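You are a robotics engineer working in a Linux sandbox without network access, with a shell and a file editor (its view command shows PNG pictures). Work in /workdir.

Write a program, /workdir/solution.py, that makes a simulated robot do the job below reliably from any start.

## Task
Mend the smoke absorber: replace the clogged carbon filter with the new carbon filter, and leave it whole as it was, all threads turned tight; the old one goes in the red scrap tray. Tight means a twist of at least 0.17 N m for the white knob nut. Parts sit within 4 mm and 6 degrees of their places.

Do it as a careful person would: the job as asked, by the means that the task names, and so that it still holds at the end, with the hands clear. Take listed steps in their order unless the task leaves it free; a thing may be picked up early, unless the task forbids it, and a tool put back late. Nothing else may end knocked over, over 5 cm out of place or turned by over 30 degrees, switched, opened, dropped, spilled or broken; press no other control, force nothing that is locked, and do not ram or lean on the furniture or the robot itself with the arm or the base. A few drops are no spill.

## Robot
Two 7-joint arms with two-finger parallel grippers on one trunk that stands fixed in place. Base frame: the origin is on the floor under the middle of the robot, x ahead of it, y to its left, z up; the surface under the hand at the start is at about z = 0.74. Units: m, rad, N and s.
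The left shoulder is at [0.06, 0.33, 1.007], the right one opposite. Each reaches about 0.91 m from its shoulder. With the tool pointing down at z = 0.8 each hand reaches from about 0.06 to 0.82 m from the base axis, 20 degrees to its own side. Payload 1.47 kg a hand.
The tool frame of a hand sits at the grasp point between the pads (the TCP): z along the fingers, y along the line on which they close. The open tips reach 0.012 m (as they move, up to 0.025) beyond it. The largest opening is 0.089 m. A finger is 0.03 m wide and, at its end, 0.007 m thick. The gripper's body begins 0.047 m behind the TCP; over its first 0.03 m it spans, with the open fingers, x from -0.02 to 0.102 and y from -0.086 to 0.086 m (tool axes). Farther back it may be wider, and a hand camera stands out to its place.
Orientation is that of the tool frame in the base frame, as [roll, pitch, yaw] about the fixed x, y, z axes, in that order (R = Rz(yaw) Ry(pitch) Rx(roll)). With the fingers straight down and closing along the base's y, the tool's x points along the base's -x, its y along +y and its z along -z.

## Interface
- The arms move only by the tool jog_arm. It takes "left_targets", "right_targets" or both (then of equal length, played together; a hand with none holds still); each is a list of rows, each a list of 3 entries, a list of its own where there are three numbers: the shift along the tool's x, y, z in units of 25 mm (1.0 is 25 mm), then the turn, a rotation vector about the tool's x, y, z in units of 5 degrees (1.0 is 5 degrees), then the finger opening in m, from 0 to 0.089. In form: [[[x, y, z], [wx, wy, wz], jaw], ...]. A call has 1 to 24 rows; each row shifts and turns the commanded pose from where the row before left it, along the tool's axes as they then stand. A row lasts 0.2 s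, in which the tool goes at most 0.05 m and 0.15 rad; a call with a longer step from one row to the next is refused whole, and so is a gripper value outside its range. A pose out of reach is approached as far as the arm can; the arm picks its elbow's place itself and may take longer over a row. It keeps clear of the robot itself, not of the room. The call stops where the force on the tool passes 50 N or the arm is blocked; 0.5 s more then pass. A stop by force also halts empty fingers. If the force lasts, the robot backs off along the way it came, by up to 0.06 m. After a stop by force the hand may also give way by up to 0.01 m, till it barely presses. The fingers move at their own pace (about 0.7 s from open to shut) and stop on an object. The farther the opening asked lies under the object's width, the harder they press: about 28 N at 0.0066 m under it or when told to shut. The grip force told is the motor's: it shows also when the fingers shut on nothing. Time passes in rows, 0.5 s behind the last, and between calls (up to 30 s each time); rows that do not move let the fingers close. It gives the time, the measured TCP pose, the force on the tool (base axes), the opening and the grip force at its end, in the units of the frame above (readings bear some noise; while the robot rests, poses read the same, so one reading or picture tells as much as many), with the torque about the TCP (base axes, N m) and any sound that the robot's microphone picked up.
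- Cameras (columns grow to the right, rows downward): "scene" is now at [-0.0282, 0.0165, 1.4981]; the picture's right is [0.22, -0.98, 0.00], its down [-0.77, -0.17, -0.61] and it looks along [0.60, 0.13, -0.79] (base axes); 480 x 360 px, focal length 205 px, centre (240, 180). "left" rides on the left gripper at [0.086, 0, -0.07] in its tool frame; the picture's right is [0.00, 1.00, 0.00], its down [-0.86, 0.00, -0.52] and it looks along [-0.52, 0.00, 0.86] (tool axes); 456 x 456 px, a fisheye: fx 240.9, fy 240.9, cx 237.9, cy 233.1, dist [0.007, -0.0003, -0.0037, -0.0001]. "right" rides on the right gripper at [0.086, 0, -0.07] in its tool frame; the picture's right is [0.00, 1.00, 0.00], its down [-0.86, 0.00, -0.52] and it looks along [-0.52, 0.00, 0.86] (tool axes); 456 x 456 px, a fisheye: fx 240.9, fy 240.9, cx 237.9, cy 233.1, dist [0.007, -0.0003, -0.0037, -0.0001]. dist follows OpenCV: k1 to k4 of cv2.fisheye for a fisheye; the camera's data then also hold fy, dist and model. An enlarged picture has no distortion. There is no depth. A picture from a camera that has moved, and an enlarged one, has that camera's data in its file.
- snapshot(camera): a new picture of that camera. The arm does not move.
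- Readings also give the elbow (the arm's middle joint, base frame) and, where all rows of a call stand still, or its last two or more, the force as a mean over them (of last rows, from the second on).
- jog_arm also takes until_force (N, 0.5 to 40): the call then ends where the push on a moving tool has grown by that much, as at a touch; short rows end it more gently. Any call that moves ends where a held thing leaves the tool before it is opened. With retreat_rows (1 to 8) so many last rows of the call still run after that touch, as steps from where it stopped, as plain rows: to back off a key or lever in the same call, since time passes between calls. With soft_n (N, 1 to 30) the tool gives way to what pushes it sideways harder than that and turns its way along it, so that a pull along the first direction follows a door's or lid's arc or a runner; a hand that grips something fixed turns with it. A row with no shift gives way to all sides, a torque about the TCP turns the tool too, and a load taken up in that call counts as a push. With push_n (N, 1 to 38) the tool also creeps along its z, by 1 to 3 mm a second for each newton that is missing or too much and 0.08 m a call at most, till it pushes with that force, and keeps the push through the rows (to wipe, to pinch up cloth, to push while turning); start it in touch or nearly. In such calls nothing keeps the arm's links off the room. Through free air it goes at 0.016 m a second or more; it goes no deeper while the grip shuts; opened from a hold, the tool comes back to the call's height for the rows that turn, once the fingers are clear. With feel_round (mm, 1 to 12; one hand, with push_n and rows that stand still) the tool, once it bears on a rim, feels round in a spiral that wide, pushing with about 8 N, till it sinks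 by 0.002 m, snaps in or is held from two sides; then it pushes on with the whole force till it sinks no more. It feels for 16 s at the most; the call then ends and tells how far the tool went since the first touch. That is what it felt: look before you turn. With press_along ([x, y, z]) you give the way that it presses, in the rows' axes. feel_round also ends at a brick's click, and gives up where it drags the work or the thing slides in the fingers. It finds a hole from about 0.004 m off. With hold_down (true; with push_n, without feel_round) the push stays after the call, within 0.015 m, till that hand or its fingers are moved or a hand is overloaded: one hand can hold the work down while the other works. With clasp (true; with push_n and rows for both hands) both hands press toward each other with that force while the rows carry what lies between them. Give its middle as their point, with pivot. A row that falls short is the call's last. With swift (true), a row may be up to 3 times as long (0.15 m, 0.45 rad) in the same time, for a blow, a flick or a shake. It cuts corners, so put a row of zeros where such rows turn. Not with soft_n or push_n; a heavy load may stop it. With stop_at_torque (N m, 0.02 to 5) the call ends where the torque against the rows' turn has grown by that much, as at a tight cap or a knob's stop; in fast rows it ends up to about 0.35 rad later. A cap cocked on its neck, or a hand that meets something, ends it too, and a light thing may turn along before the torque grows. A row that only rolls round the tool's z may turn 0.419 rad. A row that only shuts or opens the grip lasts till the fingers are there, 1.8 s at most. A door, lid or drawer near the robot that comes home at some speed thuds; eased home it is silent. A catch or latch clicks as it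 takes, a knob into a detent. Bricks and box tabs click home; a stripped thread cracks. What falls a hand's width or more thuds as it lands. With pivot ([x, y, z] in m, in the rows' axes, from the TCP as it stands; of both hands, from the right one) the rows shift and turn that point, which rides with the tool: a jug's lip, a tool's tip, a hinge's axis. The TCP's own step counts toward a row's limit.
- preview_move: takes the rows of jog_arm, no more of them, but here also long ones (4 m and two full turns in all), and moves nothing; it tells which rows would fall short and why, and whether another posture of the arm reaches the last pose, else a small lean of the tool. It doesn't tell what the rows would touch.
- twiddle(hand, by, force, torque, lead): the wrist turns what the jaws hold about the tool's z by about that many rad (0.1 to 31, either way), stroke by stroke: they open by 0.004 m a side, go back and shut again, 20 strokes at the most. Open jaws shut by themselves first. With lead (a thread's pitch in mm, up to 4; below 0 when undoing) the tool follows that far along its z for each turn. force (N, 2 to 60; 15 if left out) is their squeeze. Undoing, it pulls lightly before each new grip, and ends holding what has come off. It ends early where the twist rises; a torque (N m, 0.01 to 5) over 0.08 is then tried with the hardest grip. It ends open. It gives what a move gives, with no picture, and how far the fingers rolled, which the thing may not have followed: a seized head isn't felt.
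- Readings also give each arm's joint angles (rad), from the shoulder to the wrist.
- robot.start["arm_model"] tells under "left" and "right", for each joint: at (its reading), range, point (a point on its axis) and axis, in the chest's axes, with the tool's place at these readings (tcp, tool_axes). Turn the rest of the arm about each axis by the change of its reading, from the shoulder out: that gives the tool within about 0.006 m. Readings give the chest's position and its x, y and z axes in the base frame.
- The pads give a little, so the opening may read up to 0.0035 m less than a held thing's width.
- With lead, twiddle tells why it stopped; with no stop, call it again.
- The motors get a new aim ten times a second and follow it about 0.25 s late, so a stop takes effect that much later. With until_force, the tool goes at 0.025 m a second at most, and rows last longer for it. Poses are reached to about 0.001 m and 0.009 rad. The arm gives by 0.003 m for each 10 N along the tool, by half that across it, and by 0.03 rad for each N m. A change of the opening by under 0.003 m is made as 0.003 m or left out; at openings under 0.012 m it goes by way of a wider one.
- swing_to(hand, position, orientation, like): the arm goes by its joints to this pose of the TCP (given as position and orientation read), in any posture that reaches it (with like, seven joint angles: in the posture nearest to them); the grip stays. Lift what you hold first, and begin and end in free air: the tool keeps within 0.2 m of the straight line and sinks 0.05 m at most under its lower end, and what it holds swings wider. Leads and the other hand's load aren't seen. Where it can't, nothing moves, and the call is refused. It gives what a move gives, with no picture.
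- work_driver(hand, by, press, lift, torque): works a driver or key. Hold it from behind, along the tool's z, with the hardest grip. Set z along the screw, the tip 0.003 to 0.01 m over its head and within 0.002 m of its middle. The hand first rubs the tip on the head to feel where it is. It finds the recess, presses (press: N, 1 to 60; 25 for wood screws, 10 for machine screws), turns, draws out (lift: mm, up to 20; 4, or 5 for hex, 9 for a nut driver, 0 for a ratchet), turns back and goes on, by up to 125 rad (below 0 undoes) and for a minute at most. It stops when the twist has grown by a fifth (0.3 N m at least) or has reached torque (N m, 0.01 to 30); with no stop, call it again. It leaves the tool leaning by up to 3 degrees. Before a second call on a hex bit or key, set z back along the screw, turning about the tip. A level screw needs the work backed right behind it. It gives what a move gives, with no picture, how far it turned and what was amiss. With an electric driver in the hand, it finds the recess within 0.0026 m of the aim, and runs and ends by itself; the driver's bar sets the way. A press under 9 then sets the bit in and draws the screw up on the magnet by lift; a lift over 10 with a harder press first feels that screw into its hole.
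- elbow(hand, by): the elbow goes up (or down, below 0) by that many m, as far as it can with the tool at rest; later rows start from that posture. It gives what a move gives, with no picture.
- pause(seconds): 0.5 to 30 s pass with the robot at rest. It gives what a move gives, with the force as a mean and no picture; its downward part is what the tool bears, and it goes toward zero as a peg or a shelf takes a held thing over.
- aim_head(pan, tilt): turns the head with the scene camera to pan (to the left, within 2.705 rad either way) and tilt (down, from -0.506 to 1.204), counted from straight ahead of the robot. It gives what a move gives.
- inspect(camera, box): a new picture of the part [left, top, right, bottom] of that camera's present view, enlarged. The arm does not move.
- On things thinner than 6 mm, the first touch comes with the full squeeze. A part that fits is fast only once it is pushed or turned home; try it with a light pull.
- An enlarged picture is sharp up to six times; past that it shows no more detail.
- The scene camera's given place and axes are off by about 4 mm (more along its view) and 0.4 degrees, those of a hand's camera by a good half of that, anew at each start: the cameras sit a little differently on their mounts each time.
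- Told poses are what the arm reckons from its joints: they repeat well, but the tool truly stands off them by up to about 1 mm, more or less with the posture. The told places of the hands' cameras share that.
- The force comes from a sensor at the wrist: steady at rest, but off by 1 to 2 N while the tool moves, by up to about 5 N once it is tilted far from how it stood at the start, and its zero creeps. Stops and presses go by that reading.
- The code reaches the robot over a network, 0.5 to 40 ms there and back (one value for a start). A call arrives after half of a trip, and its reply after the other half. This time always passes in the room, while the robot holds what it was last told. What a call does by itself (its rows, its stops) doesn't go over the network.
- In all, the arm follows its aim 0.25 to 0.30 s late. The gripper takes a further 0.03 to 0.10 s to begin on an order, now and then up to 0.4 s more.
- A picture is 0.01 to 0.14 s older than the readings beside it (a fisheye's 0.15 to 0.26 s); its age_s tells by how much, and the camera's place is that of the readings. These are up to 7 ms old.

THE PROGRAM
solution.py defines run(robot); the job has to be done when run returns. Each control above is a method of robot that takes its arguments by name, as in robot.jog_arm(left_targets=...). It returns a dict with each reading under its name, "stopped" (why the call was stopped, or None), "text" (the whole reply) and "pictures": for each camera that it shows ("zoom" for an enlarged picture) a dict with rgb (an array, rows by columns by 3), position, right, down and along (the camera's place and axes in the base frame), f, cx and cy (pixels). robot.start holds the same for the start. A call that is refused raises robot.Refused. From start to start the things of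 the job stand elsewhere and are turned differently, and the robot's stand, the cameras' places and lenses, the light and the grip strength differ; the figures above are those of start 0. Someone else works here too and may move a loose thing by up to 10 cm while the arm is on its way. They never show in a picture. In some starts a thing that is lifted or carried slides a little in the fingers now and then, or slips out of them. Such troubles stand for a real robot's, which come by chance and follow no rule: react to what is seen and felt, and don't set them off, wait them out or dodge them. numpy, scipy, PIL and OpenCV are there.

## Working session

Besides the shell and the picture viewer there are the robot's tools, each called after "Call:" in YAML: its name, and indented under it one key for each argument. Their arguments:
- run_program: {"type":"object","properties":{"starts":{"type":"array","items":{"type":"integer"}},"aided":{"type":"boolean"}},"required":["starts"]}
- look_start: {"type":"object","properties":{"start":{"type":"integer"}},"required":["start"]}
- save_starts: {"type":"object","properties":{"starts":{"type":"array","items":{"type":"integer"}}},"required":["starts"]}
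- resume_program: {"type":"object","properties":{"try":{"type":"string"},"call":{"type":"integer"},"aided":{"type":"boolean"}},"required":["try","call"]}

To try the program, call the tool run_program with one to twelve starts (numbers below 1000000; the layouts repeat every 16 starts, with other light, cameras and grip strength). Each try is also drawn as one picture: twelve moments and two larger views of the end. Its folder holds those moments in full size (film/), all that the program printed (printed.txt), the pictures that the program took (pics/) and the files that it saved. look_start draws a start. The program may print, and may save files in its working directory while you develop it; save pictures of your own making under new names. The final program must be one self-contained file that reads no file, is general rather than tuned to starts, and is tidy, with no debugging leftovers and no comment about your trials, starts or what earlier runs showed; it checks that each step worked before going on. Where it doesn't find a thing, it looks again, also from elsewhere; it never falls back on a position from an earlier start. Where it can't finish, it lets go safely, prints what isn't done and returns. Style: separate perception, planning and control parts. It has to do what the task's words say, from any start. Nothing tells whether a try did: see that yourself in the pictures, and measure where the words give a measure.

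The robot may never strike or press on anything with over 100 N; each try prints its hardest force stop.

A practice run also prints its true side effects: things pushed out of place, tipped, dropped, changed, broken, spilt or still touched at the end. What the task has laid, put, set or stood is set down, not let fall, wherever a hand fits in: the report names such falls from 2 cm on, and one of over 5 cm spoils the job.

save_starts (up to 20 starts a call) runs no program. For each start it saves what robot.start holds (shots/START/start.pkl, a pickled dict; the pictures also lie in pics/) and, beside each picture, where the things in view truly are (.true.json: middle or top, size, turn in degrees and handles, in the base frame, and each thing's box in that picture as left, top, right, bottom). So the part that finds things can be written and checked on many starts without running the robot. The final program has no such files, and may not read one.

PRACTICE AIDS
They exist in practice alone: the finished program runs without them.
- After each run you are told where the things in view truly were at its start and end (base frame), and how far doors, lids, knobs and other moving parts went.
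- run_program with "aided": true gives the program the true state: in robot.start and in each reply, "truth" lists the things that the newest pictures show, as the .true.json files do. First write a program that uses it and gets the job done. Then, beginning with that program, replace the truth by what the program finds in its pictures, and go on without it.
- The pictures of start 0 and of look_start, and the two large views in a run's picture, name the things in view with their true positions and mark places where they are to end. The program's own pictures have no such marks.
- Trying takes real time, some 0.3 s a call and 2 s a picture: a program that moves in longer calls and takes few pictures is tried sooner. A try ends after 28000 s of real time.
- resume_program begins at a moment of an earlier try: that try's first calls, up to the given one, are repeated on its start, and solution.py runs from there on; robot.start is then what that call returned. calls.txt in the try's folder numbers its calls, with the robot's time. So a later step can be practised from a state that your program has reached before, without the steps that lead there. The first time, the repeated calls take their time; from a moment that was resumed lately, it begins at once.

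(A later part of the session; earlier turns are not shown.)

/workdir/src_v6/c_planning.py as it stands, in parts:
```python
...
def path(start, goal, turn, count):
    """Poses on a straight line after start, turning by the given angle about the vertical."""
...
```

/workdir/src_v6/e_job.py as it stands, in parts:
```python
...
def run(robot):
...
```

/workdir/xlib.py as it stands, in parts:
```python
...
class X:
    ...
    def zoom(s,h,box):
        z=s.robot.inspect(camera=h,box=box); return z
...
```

Call:
run_program:
  starts: [20000,20001,20002,20003,20004,20005,20006,20007,20008,20009,20010,20011]

```text
start 20000: the program ran to its end; ended at 734 s after 377 calls; force stops 0; side effects: none; picture: runs/052_start20000/film.png
truly, at the start (base frame, m): smoke absorber middle [0.645, 0.164, 0.783], turned 59.0 degrees; new carbon filter middle [0.441, -0.012, 0.754], turned 164.0 degrees; absorber grille middle [0.645, 0.164, 0.822], turned 59.0 degrees; white knob nut middle [0.606, 0.101, 0.822], turned 59.0 degrees; white knob nut middle [0.684, 0.228, 0.822], turned 59.0 degrees; clogged carbon filter middle [0.645, 0.164, 0.792], turned 59.0 degrees; red scrap tray top [0.427, 0.171, 0.744], turned -5.0 degrees; leaflet middle [0.515, 0.44, 0.873], turned -6.0 degrees; scrap tray middle [0.427, 0.171, 0.754], turned -5.0 degrees
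truly, at the end (base frame, m): smoke absorber middle [0.646, 0.164, 0.783], turned 58.0 degrees; new carbon filter middle [0.646, 0.164, 0.792], turned 58.0 degrees; absorber grille middle [0.646, 0.164, 0.822], turned 58.0 degrees; white knob nut middle [0.606, 0.1, 0.822], turned -178.0 degrees; white knob nut middle [0.686, 0.228, 0.822], turned 38.0 degrees; clogged carbon filter middle [0.427, 0.172, 0.758], turned 85.0 degrees; red scrap tray top [0.427, 0.171, 0.744], turned -5.0 degrees; leaflet middle [0.515, 0.44, 0.873], turned -6.0 degrees; scrap tray middle [0.427, 0.171, 0.754], turned -5.0 degrees
truly, parts that move: brown kit box inner wall turns from 90 (shut) to 0 (open) degrees: 0 at the start, 0 to 0 on the way, 0 at the end; brown kit box left front ear turns from 90 (shut) to 0 (open) degrees: -0 at the start, -0 to -0 on the way, -0 at the end; brown kit box wall top turns from 90 (shut) to 0 (open) degrees: -0 at the start, -0 to -0 on the way, -0 at the end; brown kit box front wall turns from 90 (shut) to 0 (open) degrees: -0 at the start, -0 to -0 on the way, -0 at the end
The smoke absorber is mended.

start 20001: the program ran to its end; ended at 783 s after 406 calls; force stops 0; side effects: none; picture: runs/052_start20001/film.png
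truly, at the start (base frame, m): smoke absorber middle [0.684, -0.016, 0.783], turned 35.0 degrees; new carbon filter middle [0.446, -0.105, 0.754], turned 12.0 degrees; absorber grille middle [0.684, -0.016, 0.822], turned 35.0 degrees; white knob nut middle [0.623, -0.059, 0.822], turned 35.0 degrees; white knob nut middle [0.746, 0.027, 0.822], turned 35.0 degrees; clogged carbon filter middle [0.684, -0.016, 0.792], turned 35.0 degrees; red scrap tray top [0.4, 0.085, 0.744], turned 0.0 degrees; scrap tray middle [0.4, 0.085, 0.754], turned 0.0 degrees; leaflet middle [0.647, 0.345, 0.873], turned 3.0 degrees
truly, at the end (base frame, m): smoke absorber middle [0.685, -0.016, 0.783], turned 35.0 degrees; new carbon filter middle [0.685, -0.016, 0.792], turned 35.0 degrees; absorber grille middle [0.685, -0.016, 0.822], turned 35.0 degrees; white knob nut middle [0.623, -0.059, 0.822], turned -17.0 degrees; white knob nut middle [0.746, 0.027, 0.822], turned -43.0 degrees; clogged carbon filter middle [0.401, 0.085, 0.758], turned 0.0 degrees; red scrap tray top [0.4, 0.085, 0.744], turned 0.0 degrees; leaflet middle [0.647, 0.345, 0.873], turned 3.0 degrees; scrap tray middle [0.4, 0.085, 0.754], turned 0.0 degrees
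truly, parts that move: brown kit box inner wall turns from 90 (shut) to 0 (open) degrees: 0 at the start, 0 to 0 on the way, 0 at the end; brown kit box wall top turns from 90 (shut) to 0 (open) degrees: -0 at the start, -0 to -0 on the way, -0 at the end; brown kit box left front ear turns from 90 (shut) to 0 (open) degrees: -0 at the start, -0 to -0 on the way, -0 at the end; brown kit box front wall turns from 90 (shut) to 0 (open) degrees: -0 at the start, -0 to -0 on the way, -0 at the end; brown kit box right front ear turns from 90 (shut) to 0 (open) degrees: -0 at the start, -0 to -0 on the way, -0 at the end
The smoke absorber is mended.

start 20002: the program ran to its end; ended at 767 s after 407 calls; force stops 0; side effects: none; picture: runs/052_start20002/film.png
truly, at the start (base frame, m): smoke absorber middle [0.696, -0.044, 0.783], turned -53.0 degrees; new carbon filter middle [0.438, -0.094, 0.754], turned -102.0 degrees; absorber grille middle [0.696, -0.044, 0.822], turned -53.0 degrees; white knob nut middle [0.651, 0.016, 0.822], turned -53.0 degrees; white knob nut middle [0.742, -0.104, 0.822], turned -53.0 degrees; clogged carbon filter middle [0.696, -0.044, 0.792], turned -53.0 degrees; red scrap tray top [0.45, 0.085, 0.744], turned 0.0 degrees; scrap tray middle [0.45, 0.085, 0.754], turned 0.0 degrees; leaflet middle [0.622, 0.32, 0.873], turned 1.0 degrees
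truly, at the end (base frame, m): smoke absorber middle [0.696, -0.046, 0.783], turned -53.0 degrees; new carbon filter middle [0.696, -0.045, 0.792], turned -53.0 degrees; absorber grille middle [0.696, -0.045, 0.822], turned -53.0 degrees; white knob nut middle [0.651, 0.015, 0.822], turned -105.0 degrees; white knob nut middle [0.74, -0.106, 0.822], turned 65.0 degrees; clogged carbon filter middle [0.45, 0.085, 0.758], turned -90.0 degrees; red scrap tray top [0.45, 0.085, 0.744], turned 0.0 degrees; leaflet middle [0.622, 0.32, 0.873], turned 1.0 degrees; scrap tray middle [0.45, 0.085, 0.754], turned 0.0 degrees
truly, parts that move: brown kit box inner wall turns from 90 (shut) to 0 (open) degrees: 0 at the start, 0 to 0 on the way, 0 at the end; brown kit box wall top turns from 90 (shut) to 0 (open) degrees: -0 at the start, -0 to -0 on the way, -0 at the end; brown kit box left front ear turns from 90 (shut) to 0 (open) degrees: -0 at the start, -0 to -0 on the way, -0 at the end
The smoke absorber is mended.

start 20003: the program ran to its end; ended at 744 s after 391 calls; force stops 0; side effects: none; picture: runs/052_start20003/film.png
truly, at the start (base frame, m): smoke absorber middle [0.671, 0.12, 0.783], turned 0.0 degrees; new carbon filter middle [0.454, -0.064, 0.754], turned 132.0 degrees; absorber grille middle [0.671, 0.12, 0.822], turned 0.0 degrees; white knob nut middle [0.596, 0.12, 0.822], turned 0.0 degrees; white knob nut middle [0.746, 0.12, 0.822], turned 0.0 degrees; clogged carbon filter middle [0.671, 0.12, 0.792], turned 0.0 degrees; red scrap tray top [0.679, -0.088, 0.744], turned 109.0 degrees; leaflet middle [0.683, 0.325, 0.873], turned 5.0 degrees
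truly, at the end (base frame, m): smoke absorber middle [0.671, 0.119, 0.783], turned 0.0 degrees; new carbon filter middle [0.671, 0.12, 0.792], turned -180.0 degrees; absorber grille middle [0.671, 0.119, 0.822], turned 0.0 degrees; white knob nut middle [0.596, 0.119, 0.822], turned 165.0 degrees; white knob nut middle [0.746, 0.119, 0.822], turned -76.0 degrees; clogged carbon filter middle [0.679, -0.087, 0.758], turned 19.0 degrees; red scrap tray top [0.679, -0.088, 0.744], turned 109.0 degrees; leaflet middle [0.683, 0.325, 0.873], turned 5.0 degrees
truly, parts that move: brown kit box inner wall turns from 90 (shut) to 0 (open) degrees: 0 at the start, 0 to 0 on the way, 0 at the end; brown kit box wall top turns from 90 (shut) to 0 (open) degrees: -0 at the start, -0 to -0 on the way, -0 at the end; brown kit box left front ear turns from 90 (shut) to 0 (open) degrees: -0 at the start, -0 to -0 on the way, -0 at the end; brown kit box front wall turns from 90 (shut) to 0 (open) degrees: -0 at the start, -0 to -0 on the way, -0 at the end
The smoke absorber is mended.

start 20004: the program ran to its end; ended at 748 s after 384 calls; force stops 0; side effects: none; picture: runs/052_start20004/film.png
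truly, at the start (base frame, m): smoke absorber middle [0.698, 0.046, 0.783], turned 52.0 degrees; new carbon filter middle [0.489, -0.107, 0.754], turned -23.0 degrees; absorber grille middle [0.698, 0.046, 0.822], turned 52.0 degrees; white knob nut middle [0.651, -0.013, 0.822], turned 52.0 degrees; white knob nut middle [0.745, 0.104, 0.822], turned 52.0 degrees; clogged carbon filter middle [0.698, 0.046, 0.792], turned 52.0 degrees; red scrap tray top [0.45, 0.085, 0.744], turned 0.0 degrees; scrap tray middle [0.45, 0.085, 0.754], turned 0.0 degrees; leaflet middle [0.675, 0.324, 0.873], turned 10.0 degrees
truly, at the end (base frame, m): smoke absorber middle [0.699, 0.046, 0.783], turned 51.0 degrees; new carbon filter middle [0.699, 0.045, 0.792], turned -129.0 degrees; absorber grille middle [0.699, 0.045, 0.822], turned 52.0 degrees; white knob nut middle [0.652, -0.013, 0.822], turned 140.0 degrees; white knob nut middle [0.746, 0.104, 0.822], turned -31.0 degrees; clogged carbon filter middle [0.451, 0.085, 0.758], turned 90.0 degrees; red scrap tray top [0.45, 0.085, 0.744], turned 0.0 degrees; leaflet middle [0.675, 0.324, 0.873], turned 10.0 degrees; scrap tray middle [0.45, 0.085, 0.754], turned 0.0 degrees
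truly, parts that move: brown kit box inner wall turns from 90 (shut) to 0 (open) degrees: 0 at the start, 0 to 0 on the way, 0 at the end
The smoke absorber is mended.

start 20005: the program ran to its end; ended at 842 s after 429 calls; force stops 0; side effects: none; picture: runs/052_start20005/film.png
truly, at the start (base frame, m): smoke absorber middle [0.681, -0.047, 0.783], turned -16.0 degrees; new carbon filter middle [0.45, -0.099, 0.754], turned 69.0 degrees; absorber grille middle [0.681, -0.047, 0.822], turned -16.0 degrees; white knob nut middle [0.608, -0.026, 0.822], turned -16.0 degrees; white knob nut middle [0.753, -0.067, 0.822], turned -16.0 degrees; clogged carbon filter middle [0.681, -0.047, 0.792], turned -16.0 degrees; red scrap tray top [0.45, 0.085, 0.744], turned 0.0 degrees; scrap tray middle [0.45, 0.085, 0.754], turned 0.0 degrees; leaflet middle [0.717, 0.32, 0.873], turned 6.0 degrees
truly, at the end (base frame, m): smoke absorber middle [0.68, -0.046, 0.783], turned -16.0 degrees; new carbon filter middle [0.682, -0.046, 0.792], turned -16.0 degrees; absorber grille middle [0.681, -0.047, 0.822], turned -16.0 degrees; white knob nut middle [0.608, -0.025, 0.822], turned 111.0 degrees; white knob nut middle [0.753, -0.066, 0.822], turned -68.0 degrees; clogged carbon filter middle [0.451, 0.085, 0.758], turned 0.0 degrees; red scrap tray top [0.45, 0.085, 0.744], turned 0.0 degrees; scrap tray middle [0.45, 0.085, 0.754], turned 0.0 degrees
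truly, parts that move: brown kit box inner wall turns from 90 (shut) to 0 (open) degrees: 0 at the start, 0 to 0 on the way, 0 at the end; brown kit box right front ear turns from 90 (shut) to 0 (open) degrees: -0 at the start, -0 to -0 on the way, -0 at the end; brown kit box wall top turns from 90 (shut) to 0 (open) degrees: -0 at the start, -0 to -0 on the way, -0 at the end
The smoke absorber is mended.

start 20006: the program ran to its end; ended at 759 s after 401 calls; force stops 0; side effects: none; picture: runs/052_start20006/film.png
truly, at the start (base frame, m): smoke absorber middle [0.669, 0.042, 0.783], turned 30.0 degrees; new carbon filter middle [0.403, -0.105, 0.754], turned 113.0 degrees; absorber grille middle [0.669, 0.042, 0.822], turned 30.0 degrees; white knob nut middle [0.604, 0.004, 0.822], turned 30.0 degrees; white knob nut middle [0.734, 0.08, 0.822], turned 30.0 degrees; clogged carbon filter middle [0.669, 0.042, 0.792], turned 30.0 degrees; red scrap tray top [0.4, 0.085, 0.744], turned 0.0 degrees; leaflet middle [0.557, 0.344, 0.873], turned 5.0 degrees; scrap tray middle [0.4, 0.085, 0.754], turned 0.0 degrees
truly, at the end (base frame, m): smoke absorber middle [0.67, 0.041, 0.783], turned 30.0 degrees; new carbon filter middle [0.669, 0.041, 0.792], turned 31.0 degrees; absorber grille middle [0.67, 0.041, 0.822], turned 30.0 degrees; white knob nut middle [0.605, 0.003, 0.822], turned -46.0 degrees; white knob nut middle [0.735, 0.079, 0.822], turned -18.0 degrees; clogged carbon filter middle [0.399, 0.085, 0.758], turned 0.0 degrees; red scrap tray top [0.4, 0.085, 0.744], turned 0.0 degrees; leaflet middle [0.557, 0.344, 0.873], turned 5.0 degrees; scrap tray middle [0.4, 0.085, 0.754], turned 0.0 degrees
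truly, parts that move: brown kit box inner wall turns from 90 (shut) to 0 (open) degrees: 0 at the start, 0 to 0 on the way, 0 at the end; brown kit box wall top turns from 90 (shut) to 0 (open) degrees: -0 at the start, -0 to -0 on the way, -0 at the end; brown kit box left front ear turns from 90 (shut) to 0 (open) degrees: -0 at the start, -0 to -0 on the way, -0 at the end; brown kit box front wall turns from 90 (shut) to 0 (open) degrees: -0 at the start, -0 to -0 on the way, -0 at the end; brown kit box right front ear turns from 90 (shut) to 0 (open) degrees: -0 at the start, -0 to -0 on the way, -0 at the end
The smoke absorber is mended.

start 20007: the program ran to its end; ended at 769 s after 417 calls; force stops 0; side effects: none; picture: runs/052_start20007/film.png
truly, at the start (base frame, m): smoke absorber middle [0.669, 0.074, 0.783], turned 26.0 degrees; new carbon filter middle [0.407, -0.11, 0.754], turned 10.0 degrees; absorber grille middle [0.669, 0.074, 0.822], turned 26.0 degrees; white knob nut middle [0.601, 0.042, 0.822], turned 26.0 degrees; white knob nut middle [0.736, 0.107, 0.822], turned 26.0 degrees; clogged carbon filter middle [0.669, 0.074, 0.792], turned 26.0 degrees; red scrap tray top [0.4, 0.085, 0.744], turned 0.0 degrees; leaflet middle [0.564, 0.347, 0.873], turned -2.0 degrees; scrap tray middle [0.4, 0.085, 0.754], turned 0.0 degrees
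truly, at the end (base frame, m): smoke absorber middle [0.668, 0.073, 0.783], turned 26.0 degrees; new carbon filter middle [0.668, 0.074, 0.792], turned 26.0 degrees; absorber grille middle [0.668, 0.074, 0.822], turned 26.0 degrees; white knob nut middle [0.6, 0.041, 0.822], turned 80.0 degrees; white knob nut middle [0.735, 0.106, 0.822], turned -54.0 degrees; clogged carbon filter middle [0.4, 0.085, 0.758], turned 0.0 degrees; red scrap tray top [0.4, 0.085, 0.744], turned 0.0 degrees; leaflet middle [0.564, 0.347, 0.873], turned -2.0 degrees; scrap tray middle [0.4, 0.085, 0.754], turned 0.0 degrees
truly, parts that move: brown kit box inner wall turns from 90 (shut) to 0 (open) degrees: 0 at the start, 0 to 0 on the way, 0 at the end; brown kit box wall top turns from 90 (shut) to 0 (open) degrees: -0 at the start, -0 to -0 on the way, -0 at the end; brown kit box left front ear turns from 90 (shut) to 0 (open) degrees: -0 at the start, -0 to -0 on the way, -0 at the end; brown kit box front wall turns from 90 (shut) to 0 (open) degrees: -0 at the start, -0 to -0 on the way, -0 at the end; brown kit box right front ear turns from 90 (shut) to 0 (open) degrees: -0 at the start, -0 to -0 on the way, -0 at the end
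The smoke absorber is mended.

start 20008: the program ran to its end; ended at 833 s after 438 calls; force stops 0; side effects: none; picture: runs/052_start20008/film.png
truly, at the start (base frame, m): smoke absorber middle [0.702, -0.13, 0.783], turned -68.0 degrees; new carbon filter middle [0.58, 0.228, 0.754], turned -83.0 degrees; absorber grille middle [0.702, -0.13, 0.822], turned -68.0 degrees; white knob nut middle [0.675, -0.06, 0.822], turned -68.0 degrees; white knob nut middle [0.73, -0.2, 0.822], turned -68.0 degrees; clogged carbon filter middle [0.702, -0.13, 0.792], turned -68.0 degrees; red scrap tray top [0.781, 0.124, 0.744], turned -150.0 degrees; servo motor middle [0.623, -0.385, 0.75], turned -78.0 degrees
truly, at the end (base frame, m): smoke absorber middle [0.703, -0.131, 0.783], turned -69.0 degrees; new carbon filter middle [0.702, -0.13, 0.792], turned -69.0 degrees; absorber grille middle [0.703, -0.13, 0.822], turned -69.0 degrees; white knob nut middle [0.675, -0.061, 0.822], turned -147.0 degrees; white knob nut middle [0.73, -0.201, 0.822], turned 93.0 degrees; clogged carbon filter middle [0.781, 0.124, 0.758], turned -60.0 degrees; red scrap tray top [0.781, 0.124, 0.744], turned -150.0 degrees
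truly, parts that move: brown kit box inner wall turns from 90 (shut) to 0 (open) degrees: 0 at the start, 0 to 0 on the way, 0 at the end; brown kit box right front ear turns from 90 (shut) to 0 (open) degrees: -0 at the start, -0 to -0 on the way, -0 at the end; brown kit box wall top turns from 90 (shut) to 0 (open) degrees: -0 at the start, -0 to -0 on the way, -0 at the end; brown kit box front wall turns from 90 (shut) to 0 (open) degrees: -0 at the start, -0 to -0 on the way, -0 at the end; brown kit box left front ear turns from 90 (shut) to 0 (open) degrees: -0 at the start, -0 to -0 on the way, -0 at the end; brown kit box right side turns from 90 (shut) to 0 (open) degrees: 0 at the start, 0 to 0 on the way, 0 at the end
The smoke absorber is mended.

start 20009: the program ran to its end; ended at 927 s after 483 calls; force stops 0; side effects: none; picture: runs/052_start20009/film.png
truly, at the start (base frame, m): smoke absorber middle [0.682, 0.062, 0.783], turned -5.0 degrees; new carbon filter middle [0.486, -0.11, 0.754], turned 170.0 degrees; absorber grille middle [0.682, 0.062, 0.822], turned -5.0 degrees; white knob nut middle [0.607, 0.068, 0.822], turned -5.0 degrees; white knob nut middle [0.756, 0.055, 0.822], turned -5.0 degrees; clogged carbon filter middle [0.682, 0.062, 0.792], turned -5.0 degrees; red scrap tray top [0.4, 0.085, 0.744], turned 0.0 degrees; leaflet middle [0.625, 0.364, 0.873], turned 1.0 degrees; scrap tray middle [0.4, 0.085, 0.754], turned 0.0 degrees
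truly, at the end (base frame, m): smoke absorber middle [0.681, 0.063, 0.783], turned -5.0 degrees; new carbon filter middle [0.68, 0.062, 0.792], turned 175.0 degrees; absorber grille middle [0.681, 0.063, 0.822], turned -5.0 degrees; white knob nut middle [0.606, 0.069, 0.822], turned 138.0 degrees; white knob nut middle [0.756, 0.056, 0.822], turned -101.0 degrees; clogged carbon filter middle [0.401, 0.086, 0.758], turned 0.0 degrees; red scrap tray top [0.4, 0.085, 0.744], turned 0.0 degrees; leaflet middle [0.625, 0.364, 0.873], turned 1.0 degrees; scrap tray middle [0.4, 0.085, 0.754], turned 0.0 degrees
truly, parts that move: brown kit box inner wall turns from 90 (shut) to 0 (open) degrees: 0 at the start, 0 to 0 on the way, 0 at the end; brown kit box wall top turns from 90 (shut) to 0 (open) degrees: -0 at the start, -0 to -0 on the way, -0 at the end; brown kit box left front ear turns from 90 (shut) to 0 (open) degrees: -0 at the start, -0 to -0 on the way, -0 at the end
The smoke absorber is mended.

start 20010: the program ran to its end; ended at 840 s after 446 calls; force stops 0; side effects: none; picture: runs/052_start20010/film.png
truly, at the start (base frame, m): smoke absorber middle [0.679, -0.048, 0.783], turned -19.0 degrees; new carbon filter middle [0.674, 0.138, 0.754], turned 4.0 degrees; absorber grille middle [0.679, -0.048, 0.822], turned -19.0 degrees; white knob nut middle [0.608, -0.024, 0.822], turned -19.0 degrees; white knob nut middle [0.75, -0.072, 0.822], turned -19.0 degrees; clogged carbon filter middle [0.679, -0.048, 0.792], turned -19.0 degrees; red scrap tray top [0.372, -0.07, 0.744], turned 87.0 degrees; leaflet middle [0.595, 0.349, 0.873], turned 6.0 degrees; scrap tray middle [0.372, -0.07, 0.754], turned 87.0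 degrees
truly, at the end (base frame, m): smoke absorber middle [0.68, -0.048, 0.783], turned -19.0 degrees; new carbon filter middle [0.68, -0.048, 0.792], turned -19.0 degrees; absorber grille middle [0.68, -0.048, 0.822], turned -19.0 degrees; white knob nut middle [0.609, -0.024, 0.822], turned -96.0 degrees; white knob nut middle [0.75, -0.073, 0.822], turned -99.0 degrees; clogged carbon filter middle [0.373, -0.069, 0.758], turned -3.0 degrees; red scrap tray top [0.372, -0.07, 0.744], turned 87.0 degrees; leaflet middle [0.595, 0.349, 0.873], turned 6.0 degrees; scrap tray middle [0.372, -0.07, 0.754], turned 87.0 degrees
truly, parts that move: brown kit box inner wall turns from 90 (shut) to 0 (open) degrees: 0 at the start, 0 to 0 on the way, 0 at the end; brown kit box wall top turns from 90 (shut) to 0 (open) degrees: -0 at the start, -0 to -0 on the way, -0 at the end; brown kit box right front ear turns from 90 (shut) to 0 (open) degrees: -0 at the start, -0 to -0 on the way, -0 at the end; brown kit box front wall turns from 90 (shut) to 0 (open) degrees: -0 at the start, -0 to -0 on the way, -0 at the end
The smoke absorber is mended.

start 20011: the program ran to its end; ended at 723 s after 376 calls; force stops 0; side effects: none; picture: runs/052_start20011/film.png
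truly, at the start (base frame, m): smoke absorber middle [0.681, 0.117, 0.783], turned -31.0 degrees; new carbon filter middle [0.431, -0.092, 0.754], turned -15.0 degrees; absorber grille middle [0.681, 0.117, 0.822], turned -31.0 degrees; white knob nut middle [0.617, 0.155, 0.822], turned -31.0 degrees; clogged carbon filter middle [0.681, 0.117, 0.792], turned -31.0 degrees; red scrap tray top [0.4, 0.085, 0.744], turned 0.0 degrees; leaflet middle [0.523, 0.34, 0.873], turned 0.0 degrees; scrap tray middle [0.4, 0.085, 0.754], turned 0.0 degrees
truly, at the end (base frame, m): smoke absorber middle [0.681, 0.117, 0.783], turned -31.0 degrees; new carbon filter middle [0.681, 0.117, 0.792], turned -31.0 degrees; absorber grille middle [0.681, 0.117, 0.822], turned -32.0 degrees; white knob nut middle [0.617, 0.156, 0.822], turned -111.0 degrees; white knob nut middle [0.745, 0.078, 0.822], turned -79.0 degrees; clogged carbon filter middle [0.401, 0.085, 0.758], turned 0.0 degrees; red scrap tray top [0.4, 0.085, 0.744], turned 0.0 degrees; leaflet middle [0.523, 0.34, 0.873], turned 0.0 degrees; scrap tray middle [0.4, 0.085, 0.754], turned 0.0 degrees
truly, parts that move: brown kit box inner wall turns from 90 (shut) to 0 (open) degrees: 0 at the start, 0 to 0 on the way, 0 at the end; brown kit box wall top turns from 90 (shut) to 0 (open) degrees: -0 at the start, -0 to -0 on the way, -0 at the end; brown kit box left front ear turns from 90 (shut) to 0 (open) degrees: -0 at the start, -0 to -0 on the way, -0 at the end; brown kit box front wall turns from 90 (shut) to 0 (open) degrees: -0 at the start, -0 to -0 on the way, -0 at the end
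The smoke absorber is mended.
```

```bash
cd /workdir && python pat.py 052_start20000 052_start20001 052_start20002 052_start20003 052_start20004 052_start20005 052_start20006 052_start20007 052_start20008 052_start20009 052_start20010 052_start20011; cat pat.py; cat pm.py; for k in 20009; do head -5 runs/052_start$k/calls.txt; ls runs/052_start$k; cat runs/052_start$k/printed.txt; done
```

```text
052_start20000 43 SSh.nISS.IS.ISS.ISS.ISS..........S..I.S.I.I......[50]................................I......IS.I.I.....[100].................................I......IS..I.....[150]..I......IS.I.......I..I......IS.I.......I..I.....[200].IS.I.......I..I....S..I.SS.ISS.......I..I..I.....[250]...S..I.I........................TTTT....S..I.....[300]..I..I..I.........S.S..I.I........................[350]TTTT....S..I..........S..ISS
052_start20001 46 SSSSSh.nISS.IS.ISS.IS.I..........S..ISSSS.IS.ISS.[50]I.S.I.I......................................I....[100]..IS.I.I......................................I...[150]...ISSSS.I.......I......ISSSS..I.......I..I......I[200]S.ISS.......I..I......ISSSS.I.......I..I.....S..I.[250]SSSS.I.......I..I..I........SSS..I.I..............[300]..........TTTT....S..I.......I..I..I........SSS..I[350].I........................TTTT....SSSS.I..........[400].S..ISS
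052_start20002 46 SSSSSSh.nISS.IS.ISS.IS.ISS..........S..ISSSS.IS.I[50]SS.I.S.I.I......................................I.[100].....I.SSSS.I.I...................................[150]...I......ISSS..I.......I......ISSSS..I.......I..I[200]......ISS.I.......I..I......ISSSS.I.......I..I....[250]S..I.S.I.......I..I..I........SSS..I.I............[300]............TTTT.....SSS.I.......I..I..I........S.[350].I.I........................TTTT....S..ISS........[400]..S..ISS
052_start20003 46 SSSh.nISS.IS.ISS.IS.I..........S..I.S.I.I........[50]..............................I......IS.I.I.......[100]...............................I......IS..I.......[150]I......ISSSS.IS.ISS.IS.I.......I..I......IS.I.....[200]..I..I......ISSSS.I.......I..I....S..I.S.ISS......[250].I..I..I........S..I.I........................TTTT[300]....SS..I.......I..I..I........SSS..I.I...........[350].............TTTT....S..I...........S..ISS
052_start20004 43 SSSSSSh.nISS.IS.ISS.IS.I..........S..I.S.I.I.....[50].................................I......IS.I.I....[100]..................................I.......ISS..I..[150].....I......ISSS.I.......I..I......IS.I.......I..I[200]......IS.I......S..I..I....S..I.S.IS.......I..I..I[250]........S..I.I........................TTTT....SS..[300]I.......I..I..I........SSS..I.I...................[350].....TTTT....S..ISS..........S..ISS
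052_start20005 48 SSSSSSh.nISS.IS.ISS.IS.I...........S..ISSSS.IS.IS[50]S.I.S.I.I.....................................S..I[100]......I.SSSS.I.I..................................[150].....I......ISSSS..I.......I......ISSSSS..I.......[200]I..I......IS.I......SS..ISS.I.......I..I....S..ISS[250]SSS.I.......I..I....S..I.SS.IS........I..I..I.....[300]...SSS..I.I........................TTTT.....SSSS.I[350].......I..I..I........S..I.I......................[400]..TTTT....S..I..........S..ISS
052_start20006 46 SSSSSSh.nISS.IS.ISS.IS.I..........S..I.S.I.I.....[50].................................I......IS.I.I....[100]..................................I......ISSSS.IS.[150]ISS.IS.I.......I......ISSSS..I.......I..I......ISS[200]S.I.......I..I......IS.I.......I..I....S..I.SSSS.I[250].......I..I..I.........SSS..I.I...................[300].....TTTT....S..I.......I..I..I........SSS..I.I...[350].....................TTTT....S..ISS...........S..I[400]SS
052_start20007 46 SSSSSSh.nISS.IS.ISS.IS.ISS...........S..I.S.I.I..[50]....................................I......IS.I.I.[100].....................................I......ISSSS.[150]IS.ISS.IS.I.......I......ISSSS..I.......I..I......[200]ISSS.I.......I..I......IS.I.......I..I....S..I.SSS[250]S.I.......I..I..I...........................S..I.I[300]........................TTTT....S..I.......I..I..I[350]........SSS..I.I........................TTTT....S.[400].I..........S..ISS
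052_start20008 53 SSSSSh.nISS.IS.ISS.IS.I..........S..ISSSS.IS.ISS.[50]I.S.I.I......................................I....[100]..I.SSSS.I.I......................................[150]I......ISS..I.......I......ISSSS..I.......I..I....[200]..IS.I.......I..I....S..ISSSS.I......S..IS.ISS.IS.[250]IS.ISS.ISS.I.......I..I....S..I.SSSS.I.......I..I.[300].I........SSS..I.I........................TTTT....[350].SSS.I.......I..I..I........S..I.I................[400]........TTTT....SS..ISS..........S..ISS
052_start20009 66 SSh.nISS.IS.ISS.IS.I..........S..I.S.I.I.........[50].............................I......IS.I.I........[100]..............................I......ISSSS.IS.ISS.[150]IS.I......SSSS..IS.ISS.IS.IS.ISS.ISSSS..IS.ISS.IS.[200].......I.......ISSSS.I.......I..I......IS.I.......[250]I..I......ISSSS.I.......I..I....S..I.SSS.I.....SS.[300].IS.IS.ISS.ISS.IS.ISS.IS.IS.ISS.IS.I.......I..I..I[350]........S..I.I........................TTTT....S..I[400].......I..I..I.........SSS..I.I...................[450].....TTTT....S..I...........S..ISS
052_start20010 53 SSSSSh.nISS.IS.ISS.IS.I..........S..ISSSS.IS.ISS.[50]I.S.I.I......................................I....[100]..I.SSSS.I.I......................................[150]..I.......ISSSS..I.......I......ISS.I.......I..I..[200]....IS.I.......I..I......ISSSS..I......SSS.IS.ISS.[250]IS.IS.ISS.ISSSS..ISS.......I..I....S..I.SSSS.I....[300]...I..I..I........SSS..I.I........................[350]TTTT.....SSSS.I.......I..I..I........S..I.I.......[400].................TTTT....SS..I...........S..ISS
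052_start20011 43 SSSSSh.nISS.IS.ISS.IS.I..........S..I.S.I.I......[50]................................I......IS.I.I.....[100].................................I......IS..I.....[150]..I......IS.I.......I..I......IS.I.......I..I.....[200].IS.I.......I..I....S..I.S.I.......I..I..I........[250]SSS..I.I........................TTTT....SS..I.....[300]..I..I..I........SSS..I.I........................T[350]TTT....S..I..........S..ISS
import sys,re
for r in sys.argv[1:]:
    s=''
    n=0
    for l in open(f'runs/{r}/calls.txt'):
        m=re.match(r'\s*(\d+)',l)
        if not m: continue
        k=int(m.group(1))
        c='I' if 'inspect' in l else 'T' if 'twiddle' in l else 'S' if 'swing' in l else 'h' if 'aim_head' in l else 'n' if 'snapshot' in l else 'p' if 'preview' in l else '.'
        if k%50==0: s+=f'[{k}]'
        s+=c
    print(r,s.count('I'),s)
import sys,glob,os
from PIL import Image, ImageDraw
def sheet(items,out,cols=6,size=250):
    rows=(len(items)+cols-1)//cols
    im=Image.new('RGB',(cols*size,rows*size))
    for i,(p,t) in enumerate(items):
        a=Image.open(p).convert('RGB'); a.thumbnail((size,size)); im.paste(a,((i%cols)*size,(i//cols)*size))
        ImageDraw.Draw(im).text(((i%cols)*size+3,(i//cols)*size+3),t,fill=(255,255,0))
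    im.save(out)
run=sys.argv[1]; lo,hi=int(sys.argv[2]),int(sys.argv[3])
P=[p for p in sorted(glob.glob(f'runs/{run}/pics/*.png')) if lo<=int(os.path.basename(p)[:3])<=hi]
print([os.path.basename(p) for p in P])
sheet([(p,os.path.basename(p)[:-4]) for p in P],sys.argv[4])
1 4.0 s swing_to
2 7.7 s swing_to
3 8.8 s aim_head
4 9.8 s pause
5 9.9 s snapshot
calls.txt
film
film.png
pics
printed.txt
solution.py
The smoke absorber is mended.
```

View /workdir/runs/052_start20009/film.png

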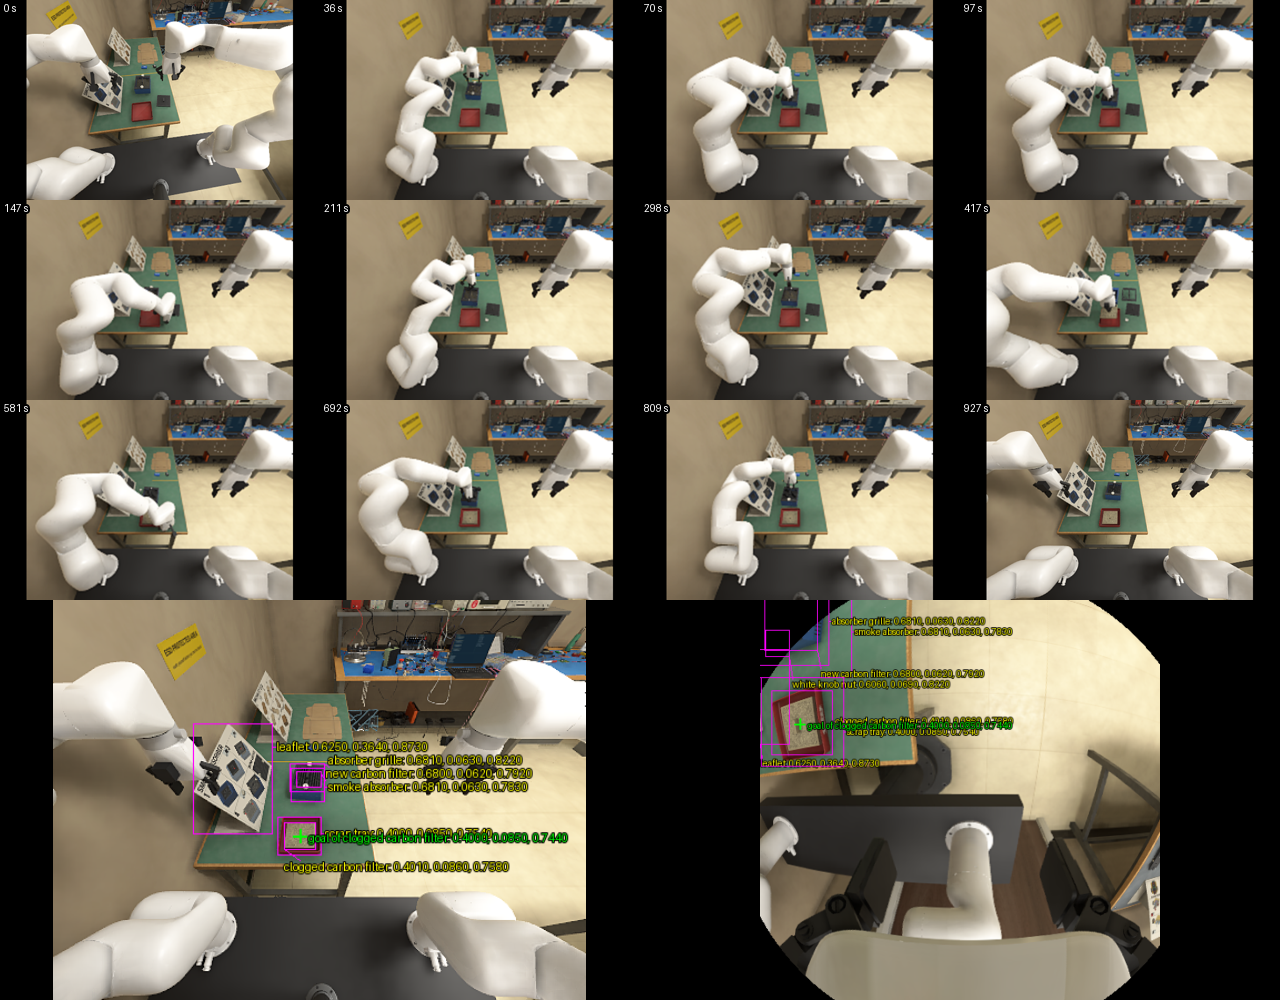

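```bash
cd /workdir && python pm.py 052_start20009 135 215 m1.png; python pm.py 052_start20009 275 345 m2.png; python pm.py 052_start20008 215 270 m3.png; python pm.py 052_start20010 215 275 m4.png; sed -n 150,160p runs/052_start20009/calls.txt
```

```text
['159_zoom.png', '166_zoom.png', '173_zoom.png', '176_zoom.png', '181_zoom.png', '184_zoom.png', '198_zoom.png', '202_zoom.png', '206_zoom.png', '209_zoom.png', '213_zoom.png']
['278_zoom.png', '281_zoom.png', '290_zoom.png', '293_zoom.png', '300_zoom.png', '307_zoom.png', '315_zoom.png', '318_zoom.png', '327_zoom.png', '333_zoom.png', '344_zoom.png']
['218_zoom.png', '227_zoom.png', '230_zoom.png', '238_zoom.png', '241_zoom.png', '250_zoom.png', '253_zoom.png', '261_zoom.png', '268_zoom.png']
['216_zoom.png', '220_zoom.png', '229_zoom.png', '232_zoom.png', '239_zoom.png', '243_zoom.png', '251_zoom.png', '255_zoom.png', '262_zoom.png', '269_zoom.png']
150 270.0 s inspect
151 274.3 s swing_to
152 275.1 s jog_arm
153 275.1 s inspect
154 276.7 s jog_arm
155 277.5 s jog_arm
156 281.1 s jog_arm
157 282.3 s jog_arm
158 284.5 s jog_arm
159 285.3 s jog_arm
160 287.8 s swing_to
```

View /workdir/m1.png

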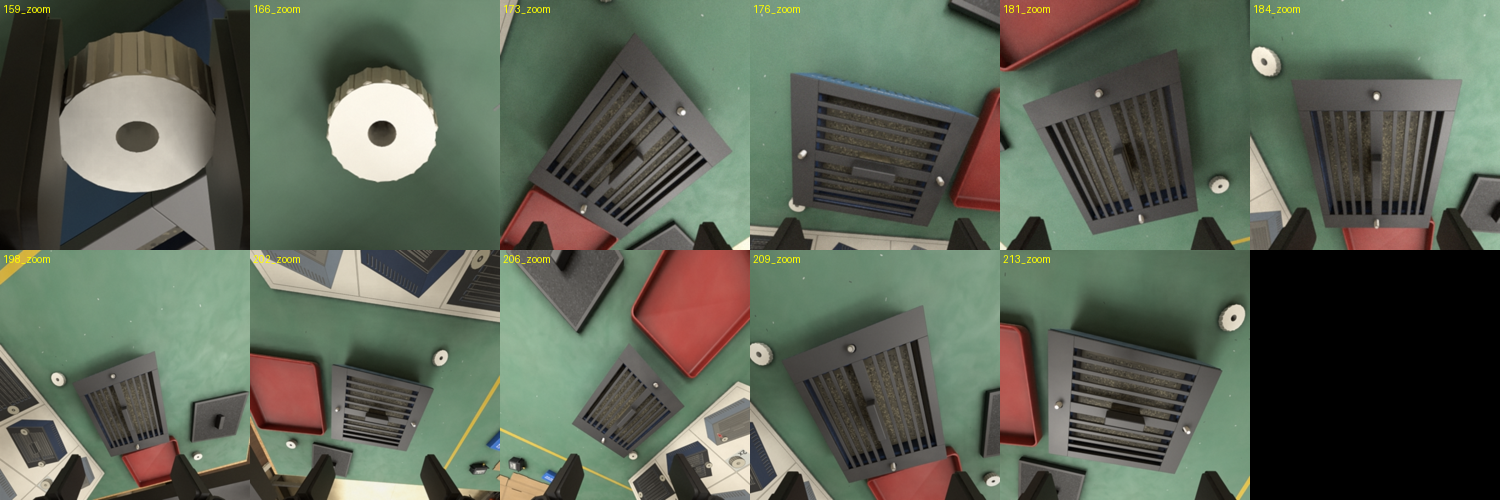

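View /workdir/m2.png

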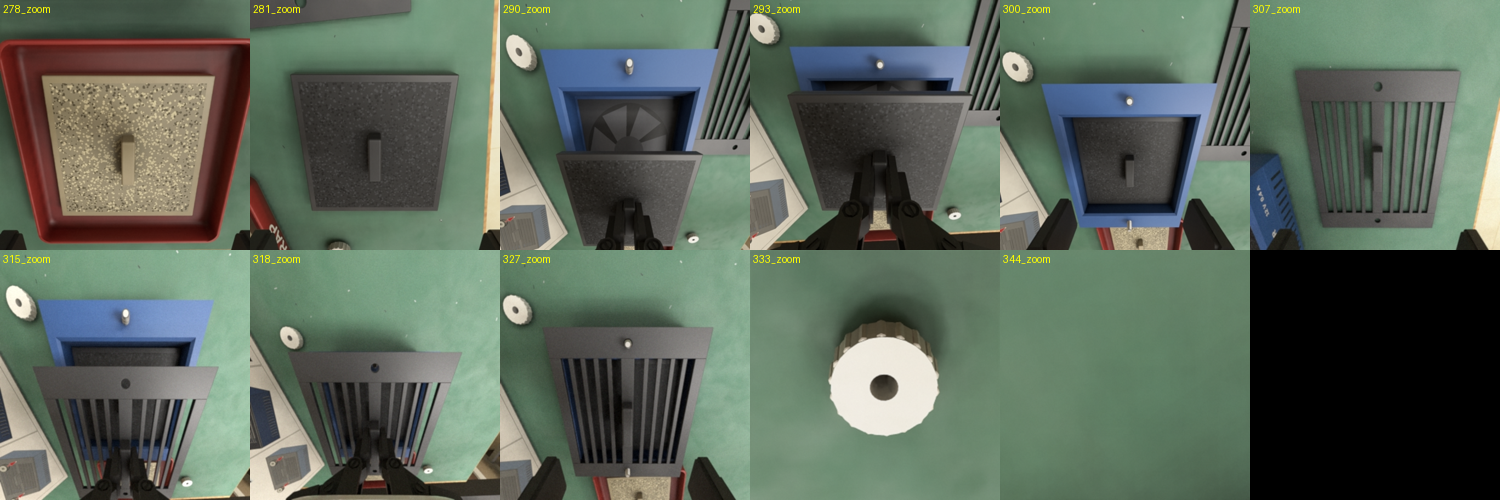

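View /workdir/m3.png

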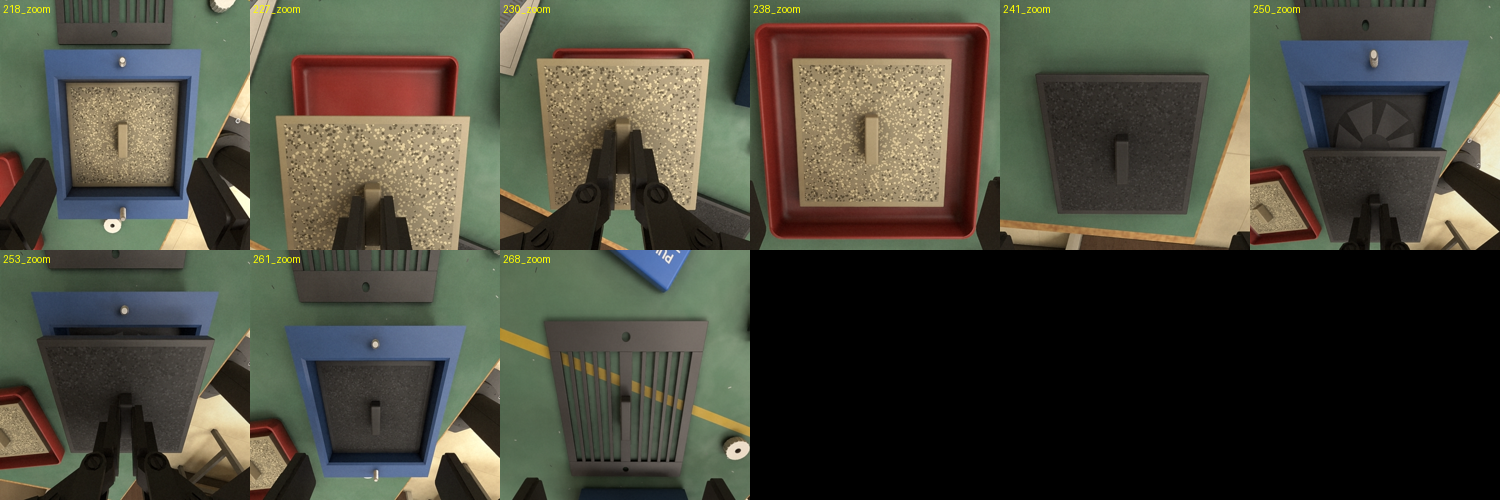

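View /workdir/m4.png

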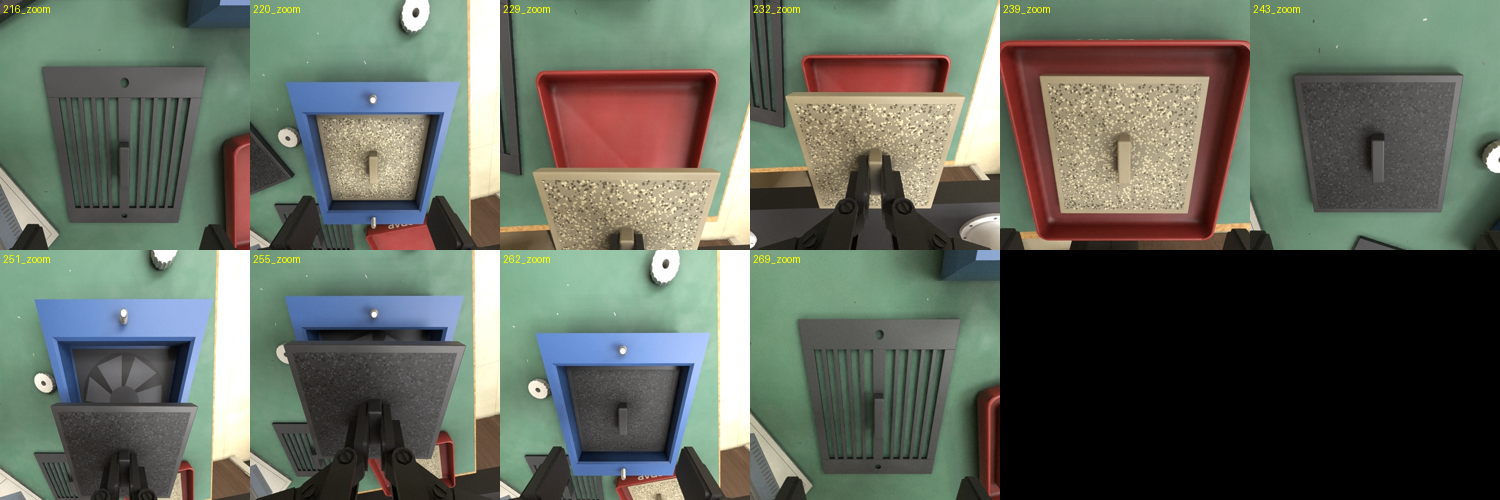

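```bash
cd /workdir && cat > pm2.py <<'E'
import sys,glob,os,re
from PIL import Image, ImageDraw
def items(run,lo,hi):
    calls=[int(l.split()[0]) for l in open(f'runs/{run}/calls.txt') if 'inspect' in l]
    P=sorted(glob.glob(f'runs/{run}/pics/*zoom.png'),key=lambda p:int(os.path.basename(p).split('_')[0]))
    assert len(P)==len(calls),(len(P),len(calls))
    return [(p,f'{run[-5:]} c{c}') for p,c in zip(P,calls) if lo<=c<=hi]
out=sys.argv[1]; L=[]
a=sys.argv[2:]
for i in range(0,len(a),3): L+=items(a[i],int(a[i+1]),int(a[i+2]))
cols,size=7,215
im=Image.new('RGB',(cols*size,((len(L)+cols-1)//cols)*size))
for i,(p,t) in enumerate(L):
    x=Image.open(p).convert('RGB'); x.thumbnail((size,size)); im.paste(x,((i%cols)*size,(i//cols)*size))
    ImageDraw.Draw(im).text(((i%cols)*size+3,(i//cols)*size+3),t,fill=(255,255,0))
im.save(out)
E
python pm2.py m1.png 052_start20009 148 212 052_start20009 288 352
python pm2.py m2.png 052_start20008 222 278 052_start20010 228 285
python pm2.py m3.png 052_start20005 208 250 052_start20004 200 232 052_start20007 258 302
```

```text
(no output)
```

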